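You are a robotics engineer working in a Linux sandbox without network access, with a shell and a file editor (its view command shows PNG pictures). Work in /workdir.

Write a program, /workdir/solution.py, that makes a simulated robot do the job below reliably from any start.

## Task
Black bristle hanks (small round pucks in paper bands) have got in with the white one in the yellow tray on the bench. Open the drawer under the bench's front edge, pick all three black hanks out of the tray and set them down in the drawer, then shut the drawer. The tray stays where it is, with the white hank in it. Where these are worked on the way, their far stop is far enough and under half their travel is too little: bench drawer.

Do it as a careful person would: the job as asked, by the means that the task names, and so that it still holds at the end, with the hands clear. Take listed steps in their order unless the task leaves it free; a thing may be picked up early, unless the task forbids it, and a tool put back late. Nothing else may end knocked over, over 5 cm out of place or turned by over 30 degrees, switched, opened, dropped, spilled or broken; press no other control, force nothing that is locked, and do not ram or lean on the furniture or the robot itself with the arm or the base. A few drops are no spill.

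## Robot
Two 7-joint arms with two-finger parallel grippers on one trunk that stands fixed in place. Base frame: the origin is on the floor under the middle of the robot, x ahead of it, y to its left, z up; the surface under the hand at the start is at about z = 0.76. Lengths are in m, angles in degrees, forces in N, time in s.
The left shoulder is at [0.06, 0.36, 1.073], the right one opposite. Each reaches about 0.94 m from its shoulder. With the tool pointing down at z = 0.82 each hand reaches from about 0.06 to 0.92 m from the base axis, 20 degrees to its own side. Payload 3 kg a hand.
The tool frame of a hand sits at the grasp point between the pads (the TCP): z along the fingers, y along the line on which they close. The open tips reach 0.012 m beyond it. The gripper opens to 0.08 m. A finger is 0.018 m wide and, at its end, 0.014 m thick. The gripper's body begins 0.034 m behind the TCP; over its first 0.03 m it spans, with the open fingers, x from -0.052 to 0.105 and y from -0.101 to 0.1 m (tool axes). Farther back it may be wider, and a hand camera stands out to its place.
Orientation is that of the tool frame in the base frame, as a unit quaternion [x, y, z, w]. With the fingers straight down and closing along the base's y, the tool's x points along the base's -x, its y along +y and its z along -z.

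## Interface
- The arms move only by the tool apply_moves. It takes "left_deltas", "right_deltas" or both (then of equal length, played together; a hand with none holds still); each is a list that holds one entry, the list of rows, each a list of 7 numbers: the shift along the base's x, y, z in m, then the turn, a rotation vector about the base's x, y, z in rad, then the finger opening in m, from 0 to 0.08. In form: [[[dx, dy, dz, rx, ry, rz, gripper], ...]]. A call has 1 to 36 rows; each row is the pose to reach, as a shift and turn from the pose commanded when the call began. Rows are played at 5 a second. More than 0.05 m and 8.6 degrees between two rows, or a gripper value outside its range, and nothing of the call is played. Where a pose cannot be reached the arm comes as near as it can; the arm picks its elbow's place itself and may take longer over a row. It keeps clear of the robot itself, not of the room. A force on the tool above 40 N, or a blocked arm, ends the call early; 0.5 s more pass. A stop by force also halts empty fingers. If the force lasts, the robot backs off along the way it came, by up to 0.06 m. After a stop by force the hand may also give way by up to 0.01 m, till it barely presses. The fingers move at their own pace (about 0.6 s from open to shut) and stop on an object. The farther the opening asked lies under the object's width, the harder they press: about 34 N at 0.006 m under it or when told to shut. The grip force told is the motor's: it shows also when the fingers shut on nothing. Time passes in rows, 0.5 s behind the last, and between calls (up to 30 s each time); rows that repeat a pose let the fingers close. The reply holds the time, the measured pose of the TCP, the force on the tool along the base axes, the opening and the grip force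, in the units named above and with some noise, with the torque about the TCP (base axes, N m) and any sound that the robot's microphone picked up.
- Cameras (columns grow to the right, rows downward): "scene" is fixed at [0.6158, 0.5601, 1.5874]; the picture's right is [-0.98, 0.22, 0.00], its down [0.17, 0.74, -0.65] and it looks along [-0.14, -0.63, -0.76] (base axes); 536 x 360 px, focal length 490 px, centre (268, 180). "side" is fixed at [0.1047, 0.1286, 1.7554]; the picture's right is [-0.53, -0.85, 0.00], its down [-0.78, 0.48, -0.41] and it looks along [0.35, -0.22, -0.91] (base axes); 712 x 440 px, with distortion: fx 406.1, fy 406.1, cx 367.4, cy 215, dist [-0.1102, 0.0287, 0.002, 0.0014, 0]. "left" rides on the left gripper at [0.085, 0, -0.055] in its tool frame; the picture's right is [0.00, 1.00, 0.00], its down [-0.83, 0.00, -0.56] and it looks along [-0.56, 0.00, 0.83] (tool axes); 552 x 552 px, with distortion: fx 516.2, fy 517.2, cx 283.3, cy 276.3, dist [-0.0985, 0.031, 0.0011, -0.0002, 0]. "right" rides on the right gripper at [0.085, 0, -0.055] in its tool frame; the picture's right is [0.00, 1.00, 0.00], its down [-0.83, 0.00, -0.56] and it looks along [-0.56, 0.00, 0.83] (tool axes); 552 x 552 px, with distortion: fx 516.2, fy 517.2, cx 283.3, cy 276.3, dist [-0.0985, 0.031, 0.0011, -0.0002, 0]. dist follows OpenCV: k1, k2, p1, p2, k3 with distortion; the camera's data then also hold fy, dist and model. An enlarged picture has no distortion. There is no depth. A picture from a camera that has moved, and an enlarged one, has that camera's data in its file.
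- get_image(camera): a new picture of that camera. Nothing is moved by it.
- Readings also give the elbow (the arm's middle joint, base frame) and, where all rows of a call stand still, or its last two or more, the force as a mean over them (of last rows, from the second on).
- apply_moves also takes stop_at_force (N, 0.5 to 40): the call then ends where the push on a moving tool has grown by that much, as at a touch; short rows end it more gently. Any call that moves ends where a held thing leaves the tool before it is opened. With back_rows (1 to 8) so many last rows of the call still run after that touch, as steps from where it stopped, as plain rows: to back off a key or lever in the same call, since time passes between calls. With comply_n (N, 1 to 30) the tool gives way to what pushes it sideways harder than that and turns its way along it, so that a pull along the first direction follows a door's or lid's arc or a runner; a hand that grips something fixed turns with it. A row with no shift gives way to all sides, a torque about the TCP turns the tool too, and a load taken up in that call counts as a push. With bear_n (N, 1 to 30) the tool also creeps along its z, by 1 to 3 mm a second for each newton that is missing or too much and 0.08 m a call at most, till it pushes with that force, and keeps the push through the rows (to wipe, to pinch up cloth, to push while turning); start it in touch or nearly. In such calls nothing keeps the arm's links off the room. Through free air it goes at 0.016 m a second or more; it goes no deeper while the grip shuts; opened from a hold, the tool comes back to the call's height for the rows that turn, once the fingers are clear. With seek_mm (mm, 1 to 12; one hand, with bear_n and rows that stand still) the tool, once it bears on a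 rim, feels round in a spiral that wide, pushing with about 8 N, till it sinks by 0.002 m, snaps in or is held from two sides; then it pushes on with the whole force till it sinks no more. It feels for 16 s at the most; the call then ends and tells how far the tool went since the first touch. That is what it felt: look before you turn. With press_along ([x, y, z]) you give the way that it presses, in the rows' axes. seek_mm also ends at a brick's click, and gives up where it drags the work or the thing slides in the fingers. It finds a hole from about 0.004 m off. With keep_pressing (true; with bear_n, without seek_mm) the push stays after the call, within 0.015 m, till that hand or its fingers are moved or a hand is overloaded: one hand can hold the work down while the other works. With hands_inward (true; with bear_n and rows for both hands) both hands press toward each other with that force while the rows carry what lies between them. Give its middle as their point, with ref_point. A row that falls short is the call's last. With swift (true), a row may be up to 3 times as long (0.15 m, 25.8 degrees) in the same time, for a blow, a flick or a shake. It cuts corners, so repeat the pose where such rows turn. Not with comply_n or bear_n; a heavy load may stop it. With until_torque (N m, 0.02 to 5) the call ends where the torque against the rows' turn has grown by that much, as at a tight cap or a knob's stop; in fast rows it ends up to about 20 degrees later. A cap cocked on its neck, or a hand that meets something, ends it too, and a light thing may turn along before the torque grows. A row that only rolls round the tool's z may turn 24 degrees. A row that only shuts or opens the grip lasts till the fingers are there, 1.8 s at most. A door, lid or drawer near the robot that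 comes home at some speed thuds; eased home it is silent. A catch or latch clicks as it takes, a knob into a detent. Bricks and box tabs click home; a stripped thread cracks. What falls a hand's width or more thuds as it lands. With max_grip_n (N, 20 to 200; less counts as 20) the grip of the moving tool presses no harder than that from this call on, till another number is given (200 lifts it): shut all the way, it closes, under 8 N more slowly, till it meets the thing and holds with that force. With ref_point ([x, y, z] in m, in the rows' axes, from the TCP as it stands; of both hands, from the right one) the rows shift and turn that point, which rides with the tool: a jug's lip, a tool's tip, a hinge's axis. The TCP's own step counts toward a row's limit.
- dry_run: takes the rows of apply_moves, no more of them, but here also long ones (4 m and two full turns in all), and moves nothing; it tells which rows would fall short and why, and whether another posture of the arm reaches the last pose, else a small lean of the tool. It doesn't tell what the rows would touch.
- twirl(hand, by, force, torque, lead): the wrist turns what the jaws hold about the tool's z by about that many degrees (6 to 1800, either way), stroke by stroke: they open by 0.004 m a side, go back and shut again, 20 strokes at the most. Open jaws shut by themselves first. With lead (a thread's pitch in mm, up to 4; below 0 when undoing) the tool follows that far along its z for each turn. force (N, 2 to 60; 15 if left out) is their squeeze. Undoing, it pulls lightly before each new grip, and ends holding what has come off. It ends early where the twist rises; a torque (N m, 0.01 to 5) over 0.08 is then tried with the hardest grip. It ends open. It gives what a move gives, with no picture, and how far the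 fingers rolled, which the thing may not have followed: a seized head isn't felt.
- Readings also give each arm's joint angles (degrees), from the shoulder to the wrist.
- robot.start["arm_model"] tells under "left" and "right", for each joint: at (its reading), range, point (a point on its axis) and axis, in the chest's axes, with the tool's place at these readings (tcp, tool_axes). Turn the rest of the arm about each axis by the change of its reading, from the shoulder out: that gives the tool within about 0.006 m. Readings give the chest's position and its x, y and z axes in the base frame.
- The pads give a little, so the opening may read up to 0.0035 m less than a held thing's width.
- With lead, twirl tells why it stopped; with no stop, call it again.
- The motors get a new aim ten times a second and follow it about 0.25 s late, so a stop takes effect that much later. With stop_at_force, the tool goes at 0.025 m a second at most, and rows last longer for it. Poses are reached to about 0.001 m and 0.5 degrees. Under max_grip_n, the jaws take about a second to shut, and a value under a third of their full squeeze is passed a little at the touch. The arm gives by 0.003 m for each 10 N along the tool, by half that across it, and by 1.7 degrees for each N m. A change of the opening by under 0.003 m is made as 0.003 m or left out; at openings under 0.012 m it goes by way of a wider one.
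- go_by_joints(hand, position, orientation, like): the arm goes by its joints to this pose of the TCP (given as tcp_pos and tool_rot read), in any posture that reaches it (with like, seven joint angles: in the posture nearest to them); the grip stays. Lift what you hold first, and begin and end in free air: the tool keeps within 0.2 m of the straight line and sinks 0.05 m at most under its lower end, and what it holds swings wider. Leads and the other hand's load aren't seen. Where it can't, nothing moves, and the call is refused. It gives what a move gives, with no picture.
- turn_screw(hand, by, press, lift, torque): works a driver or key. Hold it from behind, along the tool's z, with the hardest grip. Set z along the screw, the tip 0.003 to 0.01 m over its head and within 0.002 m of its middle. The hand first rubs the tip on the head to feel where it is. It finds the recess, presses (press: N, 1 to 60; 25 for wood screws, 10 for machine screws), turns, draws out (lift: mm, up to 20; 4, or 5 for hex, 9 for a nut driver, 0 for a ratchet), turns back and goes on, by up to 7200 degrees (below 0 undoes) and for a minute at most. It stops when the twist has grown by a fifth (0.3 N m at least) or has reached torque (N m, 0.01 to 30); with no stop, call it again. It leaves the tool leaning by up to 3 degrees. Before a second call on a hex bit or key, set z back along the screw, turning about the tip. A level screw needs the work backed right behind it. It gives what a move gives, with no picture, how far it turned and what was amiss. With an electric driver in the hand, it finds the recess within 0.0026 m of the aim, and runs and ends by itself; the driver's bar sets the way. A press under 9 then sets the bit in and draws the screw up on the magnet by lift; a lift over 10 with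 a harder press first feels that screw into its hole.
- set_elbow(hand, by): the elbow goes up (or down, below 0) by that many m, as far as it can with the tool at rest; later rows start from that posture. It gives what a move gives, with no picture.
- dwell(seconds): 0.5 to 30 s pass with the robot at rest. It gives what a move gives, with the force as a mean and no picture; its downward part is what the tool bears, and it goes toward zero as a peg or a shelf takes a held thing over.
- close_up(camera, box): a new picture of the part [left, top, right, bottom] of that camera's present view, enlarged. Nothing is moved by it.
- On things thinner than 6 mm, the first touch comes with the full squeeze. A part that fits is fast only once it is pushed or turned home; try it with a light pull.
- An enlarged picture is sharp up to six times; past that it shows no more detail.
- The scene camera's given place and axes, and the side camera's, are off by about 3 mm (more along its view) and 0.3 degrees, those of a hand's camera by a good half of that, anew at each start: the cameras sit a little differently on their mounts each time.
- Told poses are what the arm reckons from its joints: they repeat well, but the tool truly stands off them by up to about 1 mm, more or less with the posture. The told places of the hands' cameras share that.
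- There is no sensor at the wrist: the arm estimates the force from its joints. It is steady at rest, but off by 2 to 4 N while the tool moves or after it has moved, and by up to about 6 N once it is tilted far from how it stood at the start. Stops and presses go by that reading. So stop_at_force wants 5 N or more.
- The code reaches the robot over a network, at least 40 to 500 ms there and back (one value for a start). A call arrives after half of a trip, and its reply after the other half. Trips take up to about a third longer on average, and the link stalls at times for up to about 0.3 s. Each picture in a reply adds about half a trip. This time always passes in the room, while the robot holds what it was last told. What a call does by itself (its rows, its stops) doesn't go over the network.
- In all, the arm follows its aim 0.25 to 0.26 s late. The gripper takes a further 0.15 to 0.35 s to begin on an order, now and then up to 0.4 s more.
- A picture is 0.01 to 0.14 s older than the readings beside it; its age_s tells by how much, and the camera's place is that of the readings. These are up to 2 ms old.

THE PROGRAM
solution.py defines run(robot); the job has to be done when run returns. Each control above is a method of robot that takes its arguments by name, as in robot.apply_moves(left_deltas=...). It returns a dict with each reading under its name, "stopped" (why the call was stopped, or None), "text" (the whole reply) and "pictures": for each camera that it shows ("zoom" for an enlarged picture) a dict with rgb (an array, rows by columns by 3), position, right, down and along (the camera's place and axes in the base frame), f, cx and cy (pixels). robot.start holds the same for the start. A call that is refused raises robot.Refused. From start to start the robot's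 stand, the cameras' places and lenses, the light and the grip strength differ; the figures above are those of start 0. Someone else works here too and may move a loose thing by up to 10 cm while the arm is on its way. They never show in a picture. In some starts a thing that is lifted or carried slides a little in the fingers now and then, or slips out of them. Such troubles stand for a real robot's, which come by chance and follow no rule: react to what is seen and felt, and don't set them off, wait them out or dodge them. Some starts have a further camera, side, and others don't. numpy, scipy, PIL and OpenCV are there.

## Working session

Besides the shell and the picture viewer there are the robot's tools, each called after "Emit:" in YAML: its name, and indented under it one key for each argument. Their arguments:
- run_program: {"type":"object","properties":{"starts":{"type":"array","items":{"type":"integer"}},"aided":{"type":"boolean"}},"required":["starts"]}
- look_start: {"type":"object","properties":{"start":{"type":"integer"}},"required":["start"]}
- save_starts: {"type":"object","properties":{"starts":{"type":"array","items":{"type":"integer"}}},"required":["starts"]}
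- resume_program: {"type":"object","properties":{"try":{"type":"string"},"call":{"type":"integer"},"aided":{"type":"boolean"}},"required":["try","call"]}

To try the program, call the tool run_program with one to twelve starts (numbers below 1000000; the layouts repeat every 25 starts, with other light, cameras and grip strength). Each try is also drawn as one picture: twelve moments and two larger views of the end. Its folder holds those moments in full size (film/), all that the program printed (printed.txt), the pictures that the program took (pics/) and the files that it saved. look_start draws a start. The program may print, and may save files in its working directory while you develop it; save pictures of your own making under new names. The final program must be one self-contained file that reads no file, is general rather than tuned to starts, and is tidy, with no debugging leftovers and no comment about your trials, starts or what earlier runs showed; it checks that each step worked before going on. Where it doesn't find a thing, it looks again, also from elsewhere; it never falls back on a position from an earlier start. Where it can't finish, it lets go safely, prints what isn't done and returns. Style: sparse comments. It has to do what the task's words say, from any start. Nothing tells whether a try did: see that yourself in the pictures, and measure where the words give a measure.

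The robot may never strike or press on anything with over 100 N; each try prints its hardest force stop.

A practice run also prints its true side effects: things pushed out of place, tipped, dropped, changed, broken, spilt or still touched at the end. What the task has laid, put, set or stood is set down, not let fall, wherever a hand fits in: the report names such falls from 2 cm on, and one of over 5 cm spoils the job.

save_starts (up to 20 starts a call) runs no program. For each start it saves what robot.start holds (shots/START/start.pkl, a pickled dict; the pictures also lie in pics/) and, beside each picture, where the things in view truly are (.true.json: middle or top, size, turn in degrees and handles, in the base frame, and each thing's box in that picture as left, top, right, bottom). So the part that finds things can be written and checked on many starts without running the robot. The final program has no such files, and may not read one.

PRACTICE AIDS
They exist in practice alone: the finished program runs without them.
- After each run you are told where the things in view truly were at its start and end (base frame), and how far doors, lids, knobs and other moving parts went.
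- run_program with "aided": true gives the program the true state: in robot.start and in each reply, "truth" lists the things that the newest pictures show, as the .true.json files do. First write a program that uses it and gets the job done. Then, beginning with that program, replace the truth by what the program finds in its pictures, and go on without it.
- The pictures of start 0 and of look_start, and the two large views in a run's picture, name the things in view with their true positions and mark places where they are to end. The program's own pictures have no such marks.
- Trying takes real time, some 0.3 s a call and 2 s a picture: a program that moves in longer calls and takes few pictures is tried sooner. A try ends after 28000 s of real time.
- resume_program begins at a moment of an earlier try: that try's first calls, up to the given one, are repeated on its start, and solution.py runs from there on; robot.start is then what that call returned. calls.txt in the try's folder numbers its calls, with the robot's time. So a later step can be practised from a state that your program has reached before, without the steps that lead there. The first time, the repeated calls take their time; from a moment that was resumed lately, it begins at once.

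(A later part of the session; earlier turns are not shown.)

Emit:
run_program:
  starts: [102,103,104,105,106,107,108,109,110,111,113,114]
  aided: false

```text
start 102: the program ran to its end; ended at 284 s after 118 calls; force stops 0; side effects: none; picture: runs/021_start102/film.png
truly, at the start (base frame, m): bench drawer middle [0.658, -0.02, 0.669], slid to 0.0 (shut 0.0, open 0.25); black bristle hank middle [0.705, -0.006, 0.778], turned -90.0 degrees; black bristle hank middle [0.705, 0.078, 0.778], turned -90.0 degrees; black bristle hank middle [0.805, -0.006, 0.778], turned -90.0 degrees; paper band middle [0.705, 0.078, 0.778], turned -90.0 degrees; paper band middle [0.705, -0.006, 0.778], turned -90.0 degrees; yellow hank tray middle [0.753, 0.036, 0.782], turned -90.0 degrees; bristle hank middle [0.805, 0.078, 0.778], turned -90.0 degrees; paper band middle [0.805, 0.078, 0.778], turned -90.0 degrees; dotted arm cloth middle [0.86, -0.242, 0.766], its own corners [[0.797, -0.109, 0.763], [0.825, -0.381, 0.763], [0.83, -0.382, 0.769], [0.803, -0.111, 0.769]], 53% lying open; paper band middle [0.805, -0.006, 0.778], turned -90.0 degrees; blue rod lock knob middle [0.969, 0.314, 0.996], turned to -0.0 degrees (shut 0.0, open 120.0); bristle hank middle [0.85, 0.372, 0.774], turned -20.0 degrees; paper band middle [0.85, 0.372, 0.774], turned -20.0 degrees; black feeder lever middle [0.922, 0.314, 0.831], turned to -0.0 degrees (shut 0.0, open 8.0)
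truly, at the end (base frame, m): bench drawer middle [0.658, -0.02, 0.669], slid to -0.0 (shut 0.0, open 0.25); black bristle hank middle [0.647, 0.055, 0.662], turned -135.0 degrees; black bristle hank middle [0.648, -0.095, 0.662], turned -35.0 degrees; black bristle hank middle [0.716, -0.064, 0.662], turned -140.0 degrees
truly, parts that move: bench drawer slides from 0 (shut) to 250 (open) mm: 0 at the start, 0 to 243.5 on the way, -0 at the end; blue rod lock knob turns from 0 (shut) to 120 (open) degrees: -0 at the start, -0 to -0 on the way, -0 at the end; black feeder lever turns from 0 (shut) to 8 (open) degrees: -0 at the start, -0 to -0 on the way, -0 at the end; taped feeder weight slides from 50 (shut) to 158 (open) mm: 49.4 at the start, 49.4 to 49.4 on the way, 49.4 at the end; picker slide slides from 0 (shut) to 22 (open) mm: -0 at the start, -0 to -0 on the way, -0 at the end; white clamp lever turns from 0 (shut) to 60 (open) degrees: 0 at the start, 0 to 0 on the way, 0 at the end

start 103: the program ran to its end; ended at 349 s after 155 calls; force stops 0; side effects: none; picture: runs/021_start103/film.png
truly, at the start (base frame, m): bench drawer middle [0.658, -0.07, 0.669], slid to 0.0 (shut 0.0, open 0.25); black bristle hank middle [0.705, -0.056, 0.778], turned -90.0 degrees; black bristle hank middle [0.705, 0.028, 0.778], turned -90.0 degrees; black bristle hank middle [0.805, -0.056, 0.778], turned -90.0 degrees; paper band middle [0.705, -0.056, 0.778], turned -90.0 degrees; paper band middle [0.705, 0.028, 0.778], turned -90.0 degrees; yellow hank tray middle [0.753, -0.014, 0.782], turned -90.0 degrees; paper band middle [0.805, -0.056, 0.778], turned -90.0 degrees; dotted arm cloth middle [0.86, -0.292, 0.766],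 its own corners [[0.797, -0.159, 0.763], [0.825, -0.431, 0.763], [0.83, -0.432, 0.769], [0.803, -0.161, 0.769]], 53% lying open; bristle hank middle [0.805, 0.028, 0.778], turned -90.0 degrees; paper band middle [0.805, 0.028, 0.778], turned -90.0 degrees; bristle hank middle [0.85, 0.322, 0.774], turned -20.0 degrees; paper band middle [0.85, 0.322, 0.774], turned -20.0 degrees; black feeder lever middle [0.922, 0.264, 0.831], turned to -0.0 degrees (shut 0.0, open 8.0); blue rod lock knob middle [0.969, 0.264, 0.996], turned to -0.0 degrees (shut 0.0, open 120.0); bristle hank middle [0.868, 0.385, 0.774], turned -90.0 degrees
truly, at the end (base frame, m): bench drawer middle [0.658, -0.07, 0.669], slid to 0.0 (shut 0.0, open 0.25); black bristle hank middle [0.644, 0.005, 0.662], turned -135.0 degrees; black bristle hank middle [0.644, -0.146, 0.662], turned -35.0 degrees; black bristle hank middle [0.703, -0.04, 0.662], turned -121.0 degrees
truly, parts that move: bench drawer slides from 0 (shut) to 250 (open) mm: 0 at the start, 0 to 242.7 on the way, 0 at the end; black feeder lever turns from 0 (shut) to 8 (open) degrees: -0 at the start, -0 to -0 on the way, -0 at the end; blue rod lock knob turns from 0 (shut) to 120 (open) degrees: -0 at the start, -0 to -0 on the way, -0 at the end; taped feeder weight slides from 50 (shut) to 158 (open) mm: 49.4 at the start, 49.4 to 49.4 on the way, 49.4 at the end; picker slide slides from 0 (shut) to 22 (open) mm: -0 at the start, -0 to -0 on the way, -0 at the end; white clamp lever turns from 0 (shut) to 60 (open) degrees: 0 at the start, 0 to 0 on the way, 0 at the end
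Moving a hank: the hank slipped out of the fingers
Moving a hank: the hank slipped out of the fingers

start 104: the program ran to its end; ended at 284 s after 121 calls; force stops 0; side effects: none; picture: runs/021_start104/film.png
truly, at the start (base frame, m): bench drawer middle [0.658, 0.03, 0.669], slid to 0.0 (shut 0.0, open 0.25); black bristle hank middle [0.705, 0.044, 0.778], turned -90.0 degrees; black bristle hank middle [0.705, 0.128, 0.778], turned -90.0 degrees; black bristle hank middle [0.805, 0.044, 0.778], turned -90.0 degrees; paper band middle [0.705, 0.044, 0.778], turned -90.0 degrees; dotted arm cloth middle [0.86, -0.192, 0.766], its own corners [[0.797, -0.059, 0.763], [0.825, -0.331, 0.763], [0.83, -0.332, 0.769], [0.803, -0.061, 0.769]], 53% lying open; paper band middle [0.805, 0.044, 0.778], turned -90.0 degrees; paper band middle [0.705, 0.128, 0.778], turned -90.0 degrees; yellow hank tray middle [0.753, 0.086, 0.782], turned -90.0 degrees; bristle hank middle [0.805, 0.128, 0.778], turned -90.0 degrees; paper band middle [0.805, 0.128, 0.778], turned -90.0 degrees; hairpin wire middle [0.94, -0.171, 0.762], turned -83.0 degrees; hairpin wire middle [0.939, -0.178, 0.76], turned -81.0 degrees; hairpin wire middle [0.944, -0.17, 0.763], turned -81.0 degrees; hairpin wire middle [0.946, -0.166, 0.764], turned -84.0 degrees; hairpin wire middle [0.951, -0.171, 0.765], turned -82.0 degrees
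truly, at the end (base frame, m): bench drawer middle [0.658, 0.03, 0.669], slid to -0.0 (shut 0.0, open 0.25); black bristle hank middle [0.646, 0.104, 0.662], turned -130.0 degrees; black bristle hank middle [0.648, -0.045, 0.662], turned -46.0 degrees; black bristle hank middle [0.719, -0.015, 0.662], turned -45.0 degrees
truly, parts that move: bench drawer slides from 0 (shut) to 250 (open) mm: 0 at the start, 0 to 242.2 on the way, -0 at the end; black feeder lever turns from 0 (shut) to 8 (open) degrees: -0 at the start, -0 to -0 on the way, -0 at the end; taped feeder weight slides from 50 (shut) to 158 (open) mm: 49.4 at the start, 49.4 to 49.4 on the way, 49.4 at the end; picker slide slides from 0 (shut) to 22 (open) mm: -0 at the start, -0 to -0 on the way, -0 at the end; white clamp lever turns from 0 (shut) to 60 (open) degrees: 0 at the start, 0 to 0 on the way, 0 at the end

start 105: the program ran to its end; ended at 296 s after 120 calls; force stops 0; side effects: none; picture: runs/021_start105/film.png
truly, at the start (base frame, m): bench drawer middle [0.658, -0.02, 0.669], slid to 0.0 (shut 0.0, open 0.25); black bristle hank middle [0.705, -0.006, 0.778], turned -90.0 degrees; black bristle hank middle [0.705, 0.078, 0.778], turned -90.0 degrees; black bristle hank middle [0.805, -0.006, 0.778], turned -90.0 degrees; paper band middle [0.705, 0.078, 0.778], turned -90.0 degrees; paper band middle [0.705, -0.006, 0.778], turned -90.0 degrees; yellow hank tray middle [0.753, 0.036, 0.782], turned -90.0 degrees; bristle hank middle [0.805, 0.078, 0.778], turned -90.0 degrees; paper band middle [0.805, 0.078, 0.778], turned -90.0 degrees; dotted arm cloth middle [0.86, -0.242, 0.766], its own corners [[0.797, -0.109, 0.763], [0.825, -0.381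, 0.763], [0.83, -0.382, 0.769], [0.803, -0.111, 0.769]], 53% lying open; bristle hank middle [0.85, 0.372, 0.774], turned -20.0 degrees; paper band middle [0.85, 0.372, 0.774], turned -20.0 degrees; paper band middle [0.805, -0.006, 0.778], turned -90.0 degrees; black feeder lever middle [0.922, 0.314, 0.831], turned to -0.0 degrees (shut 0.0, open 8.0); bristle hank middle [0.868, 0.435, 0.774], turned -90.0 degrees; paper band middle [0.868, 0.435, 0.774], turned -90.0 degrees
truly, at the end (base frame, m): bench drawer middle [0.658, -0.02, 0.669], slid to -0.0 (shut 0.0, open 0.25); black bristle hank middle [0.605, -0.097, 0.662], turned -135.0 degrees; black bristle hank middle [0.606, 0.054, 0.662], turned -35.0 degrees; black bristle hank middle [0.686, -0.11, 0.662], turned 175.0 degrees
truly, parts that move: bench drawer slides from 0 (shut) to 250 (open) mm: 0 at the start, 0 to 244.6 on the way, -0 at the end; black feeder lever turns from 0 (shut) to 8 (open) degrees: -0 at the start, -0 to -0 on the way, -0 at the end; taped feeder weight slides from 50 (shut) to 158 (open) mm: 49.4 at the start, 49.4 to 49.4 on the way, 49.4 at the end; picker slide slides from 0 (shut) to 22 (open) mm: -0 at the start, -0 to -0 on the way, -0 at the end; white clamp lever turns from 0 (shut) to 60 (open) degrees: 0 at the start, 0 to 0 on the way, 0 at the end

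start 106: the program ran to its end; ended at 317 s after 136 calls; force stops 0; side effects: none; picture: runs/021_start106/film.png
truly, at the start (base frame, m): bench drawer middle [0.658, -0.07, 0.669], slid to 0.0 (shut 0.0, open 0.25); black bristle hank middle [0.705, -0.056, 0.778], turned -90.0 degrees; black bristle hank middle [0.705, 0.028, 0.778], turned -90.0 degrees; black bristle hank middle [0.805, -0.056, 0.778], turned -90.0 degrees; paper band middle [0.705, 0.028, 0.778], turned -90.0 degrees; paper band middle [0.705, -0.056, 0.778], turned -90.0 degrees; yellow hank tray middle [0.753, -0.014, 0.782], turned -90.0 degrees; bristle hank middle [0.805, 0.028, 0.778], turned -90.0 degrees; paper band middle [0.805, 0.028, 0.778], turned -90.0 degrees; paper band middle [0.805, -0.056, 0.778], turned -90.0 degrees; dotted arm cloth middle [0.86, -0.292, 0.766], its own corners [[0.797, -0.159, 0.763], [0.825, -0.431, 0.763], [0.83, -0.432, 0.769], [0.803, -0.161, 0.769]], 53% lying open; bristle hank middle [0.85, 0.322, 0.774], turned -20.0 degrees; paper band middle [0.85, 0.322, 0.774], turned -20.0 degrees
truly, at the end (base frame, m): bench drawer middle [0.658, -0.07, 0.669], slid to -0.0 (shut 0.0, open 0.25); black bristle hank middle [0.645, -0.147, 0.662], turned -135.0 degrees; black bristle hank middle [0.605, 0.005, 0.662], turned -32.0 degrees; black bristle hank middle [0.715, -0.147, 0.662], turned -35.0 degrees
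truly, parts that move: bench drawer slides from 0 (shut) to 250 (open) mm: 0 at the start, 0 to 244.5 on the way, -0 at the end; black feeder lever turns from 0 (shut) to 8 (open) degrees: -0 at the start, -0 to -0 on the way, -0 at the end; picker slide slides from 0 (shut) to 22 (open) mm: -0 at the start, -0 to -0 on the way, -0 at the end; white clamp lever turns from 0 (shut) to 60 (open) degrees: 0 at the start, 0 to 0 on the way, 0 at the end; clamp jaw slides from 0 (shut) to 8 (open) mm: 0 at the start, 0 to 0 on the way, 0 at the end
Moving a hank: the hank slipped out of the fingers

start 107: the program ran to its end; ended at 359 s after 139 calls; force stops 0; side effects: none; picture: runs/021_start107/film.png
truly, at the start (base frame, m): bench drawer middle [0.658, 0.03, 0.669], slid to 0.0 (shut 0.0, open 0.25); black bristle hank middle [0.705, 0.044, 0.778], turned -90.0 degrees; black bristle hank middle [0.705, 0.128, 0.778], turned -90.0 degrees; black bristle hank middle [0.805, 0.044, 0.778], turned -90.0 degrees; paper band middle [0.705, 0.128, 0.778], turned -90.0 degrees; paper band middle [0.705, 0.044, 0.778], turned -90.0 degrees; bristle hank middle [0.805, 0.128, 0.778], turned -90.0 degrees; paper band middle [0.805, 0.128, 0.778], turned -90.0 degrees; yellow hank tray middle [0.753, 0.086, 0.782], turned -90.0 degrees; dotted arm cloth middle [0.86, -0.192, 0.766], its own corners [[0.797, -0.059, 0.763], [0.825, -0.331, 0.763], [0.83, -0.332, 0.769], [0.803, -0.061, 0.769]], 53% lying open; bristle hank middle [0.85, 0.422, 0.774], turned -20.0 degrees; paper band middle [0.85, 0.422, 0.774], turned -20.0 degrees; black feeder lever middle [0.922, 0.364, 0.831], turned to -0.0 degrees (shut 0.0, open 8.0); paper band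 middle [0.805, 0.044, 0.778], turned -90.0 degrees; taped feeder weight middle [0.995, 0.315, 1.162], slid to 0.0494 (shut 0.05, open 0.158); bristle hank middle [0.868, 0.485, 0.774], turned -90.0 degrees
truly, at the end (base frame, m): bench drawer middle [0.658, 0.03, 0.669], slid to 0.0 (shut 0.0, open 0.25); black bristle hank middle [0.644, 0.103, 0.662], turned -145.0 degrees; black bristle hank middle [0.642, -0.047, 0.662], turned -45.0 degrees; black bristle hank middle [0.712, -0.047, 0.662], turned -46.0 degrees
truly, parts that move: bench drawer slides from 0 (shut) to 250 (open) mm: 0 at the start, 0 to 245.7 on the way, 0 at the end; black feeder lever turns from 0 (shut) to 8 (open) degrees: -0 at the start, -0 to -0 on the way, -0 at the end; taped feeder weight slides from 50 (shut) to 158 (open) mm: 49.4 at the start, 49.4 to 49.4 on the way, 49.4 at the end; picker slide slides from 0 (shut) to 22 (open) mm: -0 at the start, -0 to -0 on the way, -0 at the end; white clamp lever turns from 0 (shut) to 60 (open) degrees: 0 at the start, 0 to 0 on the way, 0 at the end; clamp jaw slides from 0 (shut) to 8 (open) mm: 0 at the start, 0 to 0 on the way, 0 at the end
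Moving a hank: the hank slipped out of the fingers

start 108: the program ran to its end; ended at 275 s after 118 calls; force stops 0; side effects: none; picture: runs/021_start108/film.png
truly, at the start (base frame, m): bench drawer middle [0.658, -0.02, 0.669], slid to 0.0 (shut 0.0, open 0.25); black bristle hank middle [0.705, -0.006, 0.778], turned -90.0 degrees; black bristle hank middle [0.705, 0.078, 0.778], turned -90.0 degrees; black bristle hank middle [0.805, -0.006, 0.778], turned -90.0 degrees; paper band middle [0.705, 0.078, 0.778], turned -90.0 degrees; paper band middle [0.705, -0.006, 0.778], turned -90.0 degrees; dotted arm cloth middle [0.86, -0.242, 0.766], its own corners [[0.797, -0.109, 0.763], [0.825, -0.381, 0.763], [0.83, -0.382, 0.769], [0.803, -0.111, 0.769]], 53% lying open; yellow hank tray middle [0.753, 0.036, 0.782], turned -90.0 degrees; bristle hank middle [0.805, 0.078, 0.778], turned -90.0 degrees; paper band middle [0.805, 0.078, 0.778], turned -90.0 degrees; paper band middle [0.805, -0.006, 0.778], turned -90.0 degrees
truly, at the end (base frame, m): bench drawer middle [0.658, -0.02, 0.669], slid to 0.0 (shut 0.0, open 0.25); black bristle hank middle [0.642, 0.054, 0.662], turned -134.0 degrees; black bristle hank middle [0.642, -0.097, 0.662], turned -35.0 degrees; black bristle hank middle [0.713, -0.096, 0.662], turned -140.0 degrees
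truly, parts that move: bench drawer slides from 0 (shut) to 250 (open) mm: 0 at the start, 0 to 244.1 on the way, 0 at the end; blue rod lock knob turns from 0 (shut) to 120 (open) degrees: -0 at the start, -0 to -0 on the way, -0 at the end; taped feeder weight slides from 50 (shut) to 158 (open) mm: 49.4 at the start, 49.4 to 49.4 on the way, 49.4 at the end; black feeder lever turns from 0 (shut) to 8 (open) degrees: -0 at the start, -0 to -0 on the way, -0 at the end; picker slide slides from 0 (shut) to 22 (open) mm: -0 at the start, -0 to -0 on the way, -0 at the end; white clamp lever turns from 0 (shut) to 60 (open) degrees: 0 at the start, 0 to 0 on the way, 0 at the end

start 109: the program ran to its end; ended at 314 s after 118 calls; force stops 0; side effects: none; picture: runs/021_start109/film.png
truly, at the start (base frame, m): bench drawer middle [0.658, -0.07, 0.669], slid to 0.0 (shut 0.0, open 0.25); black bristle hank middle [0.705, -0.056, 0.778], turned -90.0 degrees; black bristle hank middle [0.705, 0.028, 0.778], turned -90.0 degrees; black bristle hank middle [0.805, -0.056, 0.778], turned -90.0 degrees; paper band middle [0.705, 0.028, 0.778], turned -90.0 degrees; paper band middle [0.705, -0.056, 0.778], turned -90.0 degrees; yellow hank tray middle [0.753, -0.014, 0.782], turned -90.0 degrees; bristle hank middle [0.805, 0.028, 0.778], turned -90.0 degrees; paper band middle [0.805, 0.028, 0.778], turned -90.0 degrees; dotted arm cloth middle [0.86, -0.292, 0.766], its own corners [[0.797, -0.159, 0.763], [0.825, -0.431, 0.763], [0.83, -0.432, 0.769], [0.803, -0.161, 0.769]], 53% lying open; paper band middle [0.805, -0.056, 0.778], turned -90.0 degrees; bristle hank middle [0.85, 0.322, 0.774], turned -20.0 degrees; paper band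 middle [0.85, 0.322, 0.774], turned -20.0 degrees; black feeder lever middle [0.922, 0.264, 0.831], turned to -0.0 degrees (shut 0.0, open 8.0); blue rod lock knob middle [0.969, 0.264, 0.996], turned to -0.0 degrees (shut 0.0, open 120.0)
truly, at the end (base frame, m): bench drawer middle [0.658, -0.07, 0.669], slid to -0.0 (shut 0.0, open 0.25); black bristle hank middle [0.663, 0.003, 0.662], turned -121.0 degrees; black bristle hank middle [0.643, -0.146, 0.662], turned -35.0 degrees; black bristle hank middle [0.713, -0.147, 0.662], turned -35.0 degrees
truly, parts that move: bench drawer slides from 0 (shut) to 250 (open) mm: 0 at the start, 0 to 245.7 on the way, -0 at the end; black feeder lever turns from 0 (shut) to 8 (open) degrees: -0 at the start, -0 to -0 on the way, -0 at the end; blue rod lock knob turns from 0 (shut) to 120 (open) degrees: -0 at the start, -0 to -0 on the way, -0 at the end; taped feeder weight slides from 50 (shut) to 158 (open) mm: 49.4 at the start, 49.4 to 49.4 on the way, 49.4 at the end; picker slide slides from 0 (shut) to 22 (open) mm: -0 at the start, -0 to -0 on the way, -0 at the end; white clamp lever turns from 0 (shut) to 60 (open) degrees: 0 at the start, 0 to 0 on the way, 0 at the end

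start 110: the program ran to its end; ended at 276 s after 121 calls; force stops 0; side effects: none; picture: runs/021_start110/film.png
truly, at the start (base frame, m): bench drawer middle [0.658, 0.03, 0.669], slid to 0.0 (shut 0.0, open 0.25); black bristle hank middle [0.705, 0.044, 0.778], turned -90.0 degrees; black bristle hank middle [0.705, 0.128, 0.778], turned -90.0 degrees; black bristle hank middle [0.805, 0.044, 0.778], turned -90.0 degrees; paper band middle [0.705, 0.044, 0.778], turned -90.0 degrees; paper band middle [0.705, 0.128, 0.778], turned -90.0 degrees; yellow hank tray middle [0.753, 0.086, 0.782], turned -90.0 degrees; bristle hank middle [0.805, 0.128, 0.778], turned -90.0 degrees; paper band middle [0.805, 0.128, 0.778], turned -90.0 degrees; paper band middle [0.805, 0.044, 0.778], turned -90.0 degrees; dotted arm cloth middle [0.86, -0.192, 0.766], its own corners [[0.797, -0.059, 0.763], [0.825, -0.331, 0.763], [0.83, -0.332, 0.769], [0.803, -0.061, 0.769]], 53% lying open; blue rod lock knob middle [0.969, 0.364, 0.996], turned to -0.0 degrees (shut 0.0, open 120.0); bristle hank middle [0.85, 0.422, 0.774], turned -20.0 degrees; paper band middle [0.85, 0.422, 0.774], turned -20.0 degrees; black feeder lever middle [0.922, 0.364, 0.831], turned to -0.0 degrees (shut 0.0, open 8.0); taped feeder weight middle [0.995, 0.315, 1.162], slid to 0.0494 (shut 0.05, open 0.158)
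truly, at the end (base frame, m): bench drawer middle [0.658, 0.03, 0.669], slid to 0.0 (shut 0.0, open 0.25); black bristle hank middle [0.648, 0.103, 0.662], turned -145.0 degrees; black bristle hank middle [0.644, -0.047, 0.662], turned -45.0 degrees; black bristle hank middle [0.715, -0.047, 0.662], turned -45.0 degrees
truly, parts that move: bench drawer slides from 0 (shut) to 250 (open) mm: 0 at the start, 0 to 244.6 on the way, 0 at the end; blue rod lock knob turns from 0 (shut) to 120 (open) degrees: -0 at the start, -0 to -0 on the way, -0 at the end; black feeder lever turns from 0 (shut) to 8 (open) degrees: -0 at the start, -0 to -0 on the way, -0 at the end; taped feeder weight slides from 50 (shut) to 158 (open) mm: 49.4 at the start, 49.4 to 49.4 on the way, 49.4 at the end; picker slide slides from 0 (shut) to 22 (open) mm: -0 at the start, -0 to -0 on the way, -0 at the end; white clamp lever turns from 0 (shut) to 60 (open) degrees: 0 at the start, 0 to 0 on the way, 0 at the end

start 111: the program ran to its end; ended at 318 s after 118 calls; force stops 0; side effects: none; picture: runs/021_start111/film.png
truly, at the start (base frame, m): bench drawer middle [0.658, -0.02, 0.669], slid to 0.0 (shut 0.0, open 0.25); black bristle hank middle [0.705, -0.006, 0.778], turned -90.0 degrees; black bristle hank middle [0.705, 0.078, 0.778], turned -90.0 degrees; black bristle hank middle [0.805, -0.006, 0.778], turned -90.0 degrees; paper band middle [0.705, 0.078, 0.778], turned -90.0 degrees; paper band middle [0.705, -0.006, 0.778], turned -90.0 degrees; dotted arm cloth middle [0.86, -0.242, 0.766], its own corners [[0.797, -0.109, 0.763], [0.825, -0.381, 0.763], [0.83, -0.382, 0.769], [0.803, -0.111, 0.769]], 53% lying open; yellow hank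 tray middle [0.753, 0.036, 0.782], turned -90.0 degrees; paper band middle [0.805, -0.006, 0.778], turned -90.0 degrees; bristle hank middle [0.805, 0.078, 0.778], turned -90.0 degrees; paper band middle [0.805, 0.078, 0.778], turned -90.0 degrees
truly, at the end (base frame, m): bench drawer middle [0.658, -0.02, 0.669], slid to -0.0 (shut 0.0, open 0.25); black bristle hank middle [0.646, 0.054, 0.662], turned -135.0 degrees; black bristle hank middle [0.644, -0.097, 0.662], turned -35.0 degrees; black bristle hank middle [0.716, -0.082, 0.662], turned -140.0 degrees
truly, parts that move: bench drawer slides from 0 (shut) to 250 (open) mm: 0 at the start, 0 to 242.5 on the way, -0 at the end; black feeder lever turns from 0 (shut) to 8 (open) degrees: -0 at the start, -0 to -0 on the way, -0 at the end; picker slide slides from 0 (shut) to 22 (open) mm: -0 at the start, -0 to -0 on the way, -0 at the end; white clamp lever turns from 0 (shut) to 60 (open) degrees: 0 at the start, 0 to 0 on the way, 0 at the end

start 113: the program ran to its end; ended at 269 s after 118 calls; force stops 0; side effects: none; picture: runs/021_start113/film.png
truly, at the start (base frame, m): bench drawer middle [0.658, -0.02, 0.669], slid to 0.0 (shut 0.0, open 0.25); black bristle hank middle [0.705, -0.006, 0.778], turned -90.0 degrees; black bristle hank middle [0.705, 0.078, 0.778], turned -90.0 degrees; black bristle hank middle [0.805, -0.006, 0.778], turned -90.0 degrees; paper band middle [0.705, 0.078, 0.778], turned -90.0 degrees; dotted arm cloth middle [0.86, -0.242, 0.766], its own corners [[0.797, -0.109, 0.763], [0.825, -0.381, 0.763], [0.83, -0.382, 0.769], [0.803, -0.111, 0.769]], 53% lying open; paper band middle [0.705, -0.006, 0.778], turned -90.0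 degrees; yellow hank tray middle [0.753, 0.036, 0.782], turned -90.0 degrees; paper band middle [0.805, -0.006, 0.778], turned -90.0 degrees; bristle hank middle [0.805, 0.078, 0.778], turned -90.0 degrees; paper band middle [0.805, 0.078, 0.778], turned -90.0 degrees; hairpin wire middle [0.939, -0.228, 0.76], turned -81.0 degrees; hairpin wire middle [0.94, -0.221, 0.762], turned -83.0 degrees; hairpin wire middle [0.944, -0.22, 0.763], turned -81.0 degrees; hairpin wire middle [0.946, -0.216, 0.764], turned -84.0 degrees; hairpin wire middle [0.952, -0.231, 0.767], turned -82.0 degrees
truly, at the end (base frame, m): bench drawer middle [0.658, -0.02, 0.669], slid to 0.0 (shut 0.0, open 0.25); black bristle hank middle [0.648, 0.054, 0.662], turned -135.0 degrees; black bristle hank middle [0.647, -0.096, 0.662], turned -35.0 degrees; black bristle hank middle [0.716, -0.081, 0.662], turned -139.0 degrees
truly, parts that move: bench drawer slides from 0 (shut) to 250 (open) mm: 0 at the start, 0 to 243.9 on the way, 0 at the end; blue rod lock knob turns from 0 (shut) to 120 (open) degrees: -0 at the start, -0 to -0 on the way, -0 at the end; taped feeder weight slides from 50 (shut) to 158 (open) mm: 49.4 at the start, 49.4 to 49.4 on the way, 49.4 at the end; black feeder lever turns from 0 (shut) to 8 (open) degrees: -0 at the start, -0 to -0 on the way, -0 at the end; picker slide slides from 0 (shut) to 22 (open) mm: -0 at the start, -0 to -0 on the way, -0 at the end; white clamp lever turns from 0 (shut) to 60 (open) degrees: 0 at the start, 0 to 0 on the way, 0 at the end

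start 114: the program ran to its end; ended at 275 s after 120 calls; force stops 0; side effects: none; picture: runs/021_start114/film.png
truly, at the start (base frame, m): bench drawer middle [0.708, -0.07, 0.669], slid to 0.0 (shut 0.0, open 0.25); black bristle hank middle [0.755, -0.056, 0.778], turned -90.0 degrees; black bristle hank middle [0.755, 0.028, 0.778], turned -90.0 degrees; black bristle hank middle [0.855, -0.056, 0.778], turned -90.0 degrees; paper band middle [0.755, 0.028, 0.778], turned -90.0 degrees; paper band middle [0.755, -0.056, 0.778], turned -90.0 degrees; yellow hank tray middle [0.803, -0.014, 0.782], turned -90.0 degrees; bristle hank middle [0.855, 0.028, 0.778], turned -90.0 degrees; paper band middle [0.855, 0.028, 0.778], turned -90.0 degrees; blue rod lock knob middle [1.019, 0.264, 0.996], turned to -0.0 degrees (shut 0.0, open 120.0); dotted arm cloth middle [0.91, -0.292, 0.766], its own corners [[0.847, -0.159, 0.763], [0.875, -0.431, 0.763], [0.88, -0.432, 0.769], [0.853, -0.161, 0.769]], 53% lying open
truly, at the end (base frame, m): bench drawer middle [0.708, -0.07, 0.669], slid to 0.0 (shut 0.0, open 0.25); black bristle hank middle [0.719, 0.005, 0.662], turned -120.0 degrees; black bristle hank middle [0.728, -0.162, 0.662], turned 180.0 degrees; black bristle hank middle [0.768, -0.101, 0.662], turned -135.0 degrees
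truly, parts that move: bench drawer slides from 0 (shut) to 250 (open) mm: 0 at the start, 0 to 243.9 on the way, 0 at the end; blue rod lock knob turns from 0 (shut) to 120 (open) degrees: -0 at the start, -0 to -0 on the way, -0 at the end; taped feeder weight slides from 50 (shut) to 158 (open) mm: 49.4 at the start, 49.4 to 49.4 on the way, 49.4 at the end; black feeder lever turns from 0 (shut) to 8 (open) degrees: -0 at the start, -0 to -0 on the way, -0 at the end; picker slide slides from 0 (shut) to 22 (open) mm: -0 at the start, -0 to -0 on the way, -0 at the end; white clamp lever turns from 0 (shut) to 60 (open) degrees: 0 at the start, 0 to 0 on the way, 0 at the end
```

View /workdir/runs/021_start103/film.png

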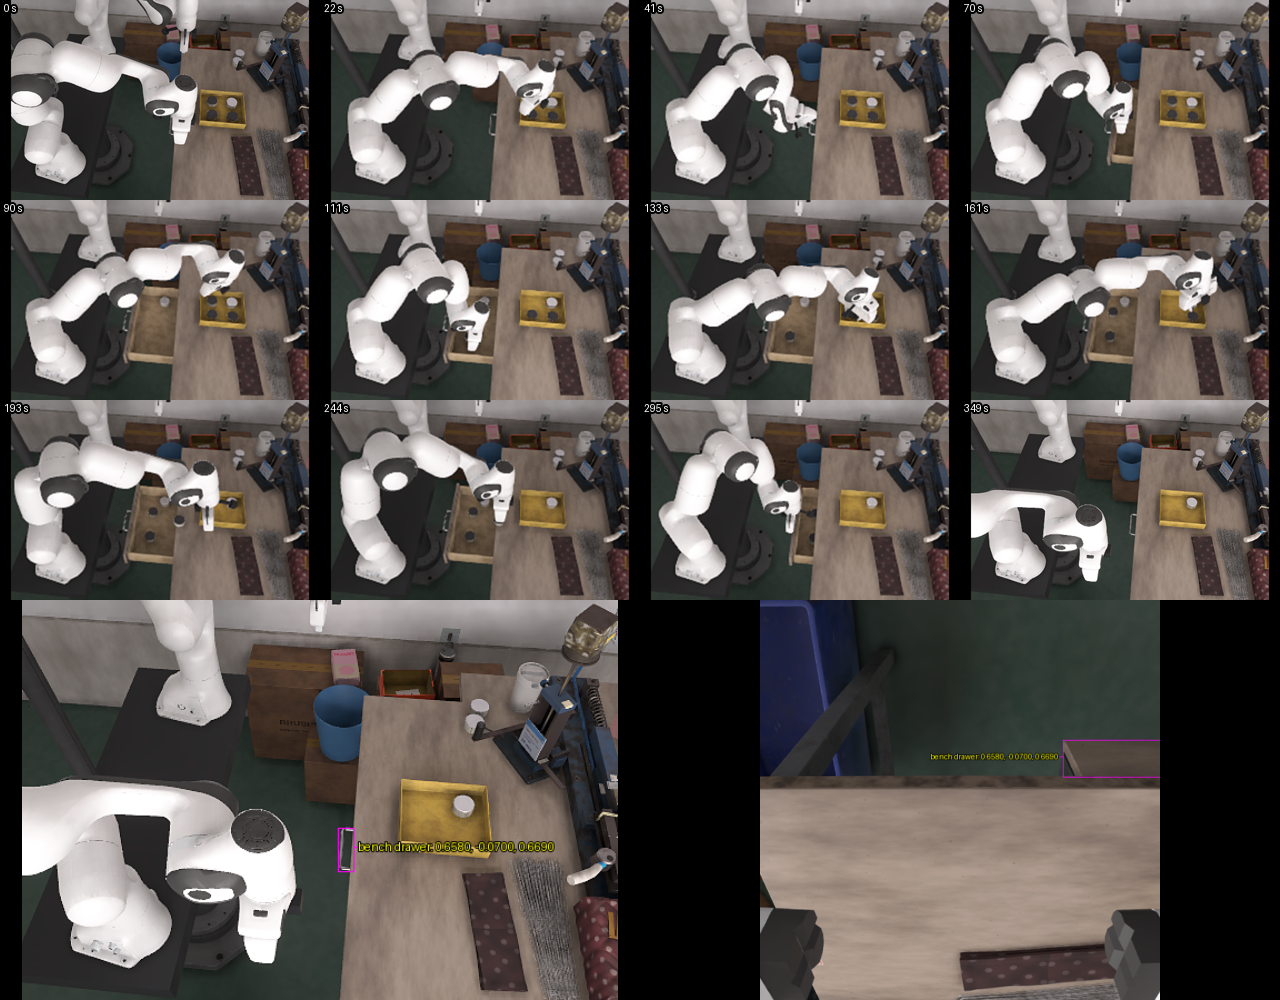

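View /workdir/runs/021_start107/film.png

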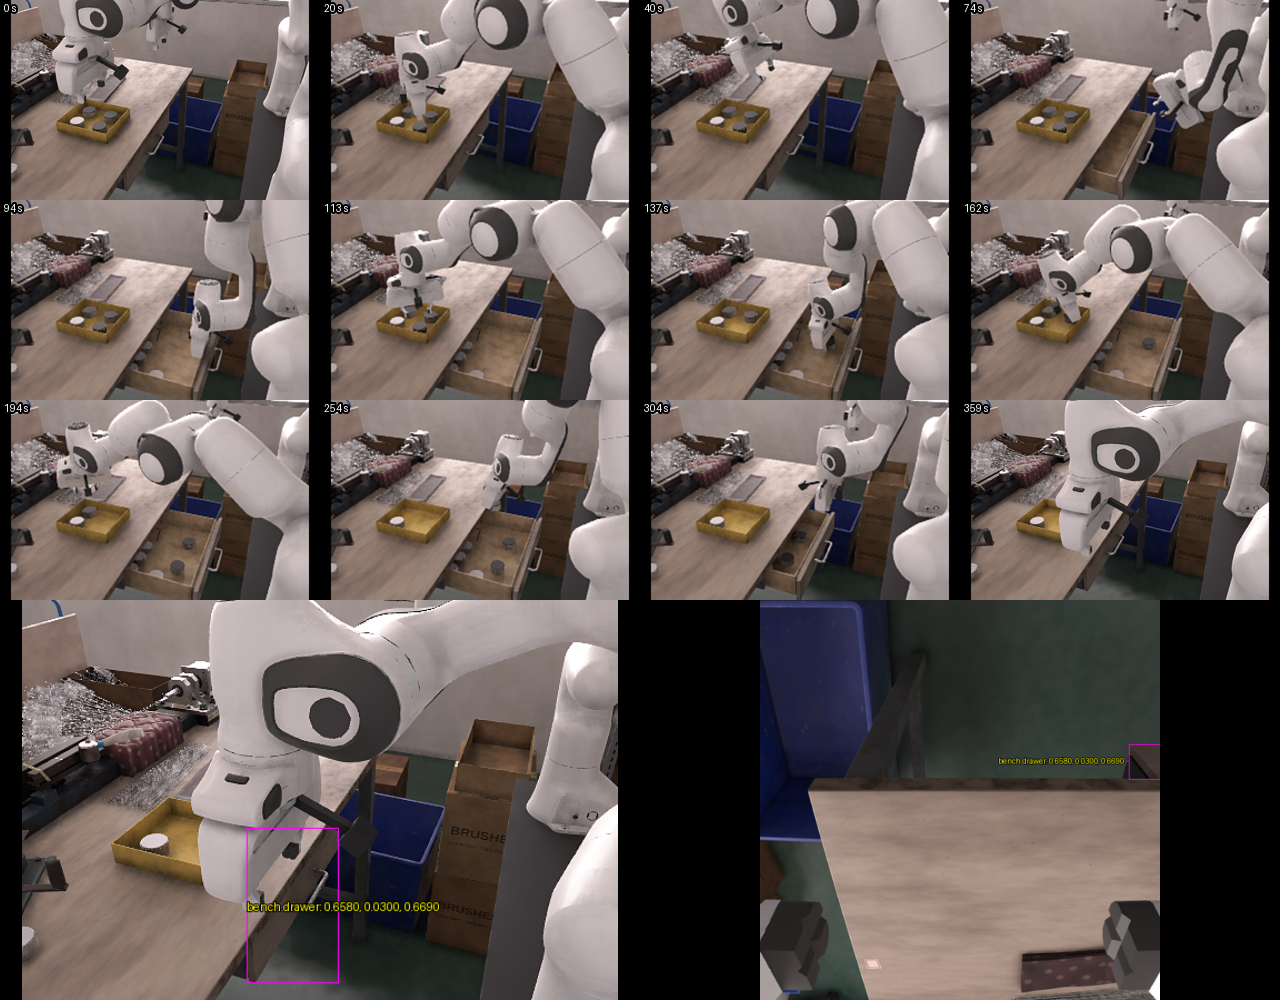

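```bash
cd /workdir; for d in runs/021_*; do echo "== $d"; cat $d/printed.txt; done; ls runs/021_start103 runs/021_start103/film; sed -n 1,12p runs/021_start103/calls.txt | cut -c1-220
```

```text
== runs/021_start102
== runs/021_start103
Moving a hank: the hank slipped out of the fingers
Moving a hank: the hank slipped out of the fingers
== runs/021_start104
== runs/021_start105
== runs/021_start106
Moving a hank: the hank slipped out of the fingers
== runs/021_start107
Moving a hank: the hank slipped out of the fingers
== runs/021_start108
== runs/021_start109
== runs/021_start110
== runs/021_start111
== runs/021_start113
== runs/021_start114
runs/021_start103:
calls.txt
film
film.png
pics
printed.txt
solution.py

runs/021_start103/film:
00_0s.png
01_22s.png
02_41s.png
03_70s.png
04_90s.png
05_111s.png
06_133s.png
07_161s.png
08_193s.png
09_244s.png
10_295s.png
11_349s.png
1 2.6 s apply_moves
2 5.2 s apply_moves
3 5.2 s get_image
4 6.9 s apply_moves
5 7.0 s get_image
6 9.6 s apply_moves
7 9.7 s get_image
8 15.9 s apply_moves
9 16.0 s get_image
10 22.2 s apply_moves
11 22.3 s get_image
12 23.9 s apply_moves
```

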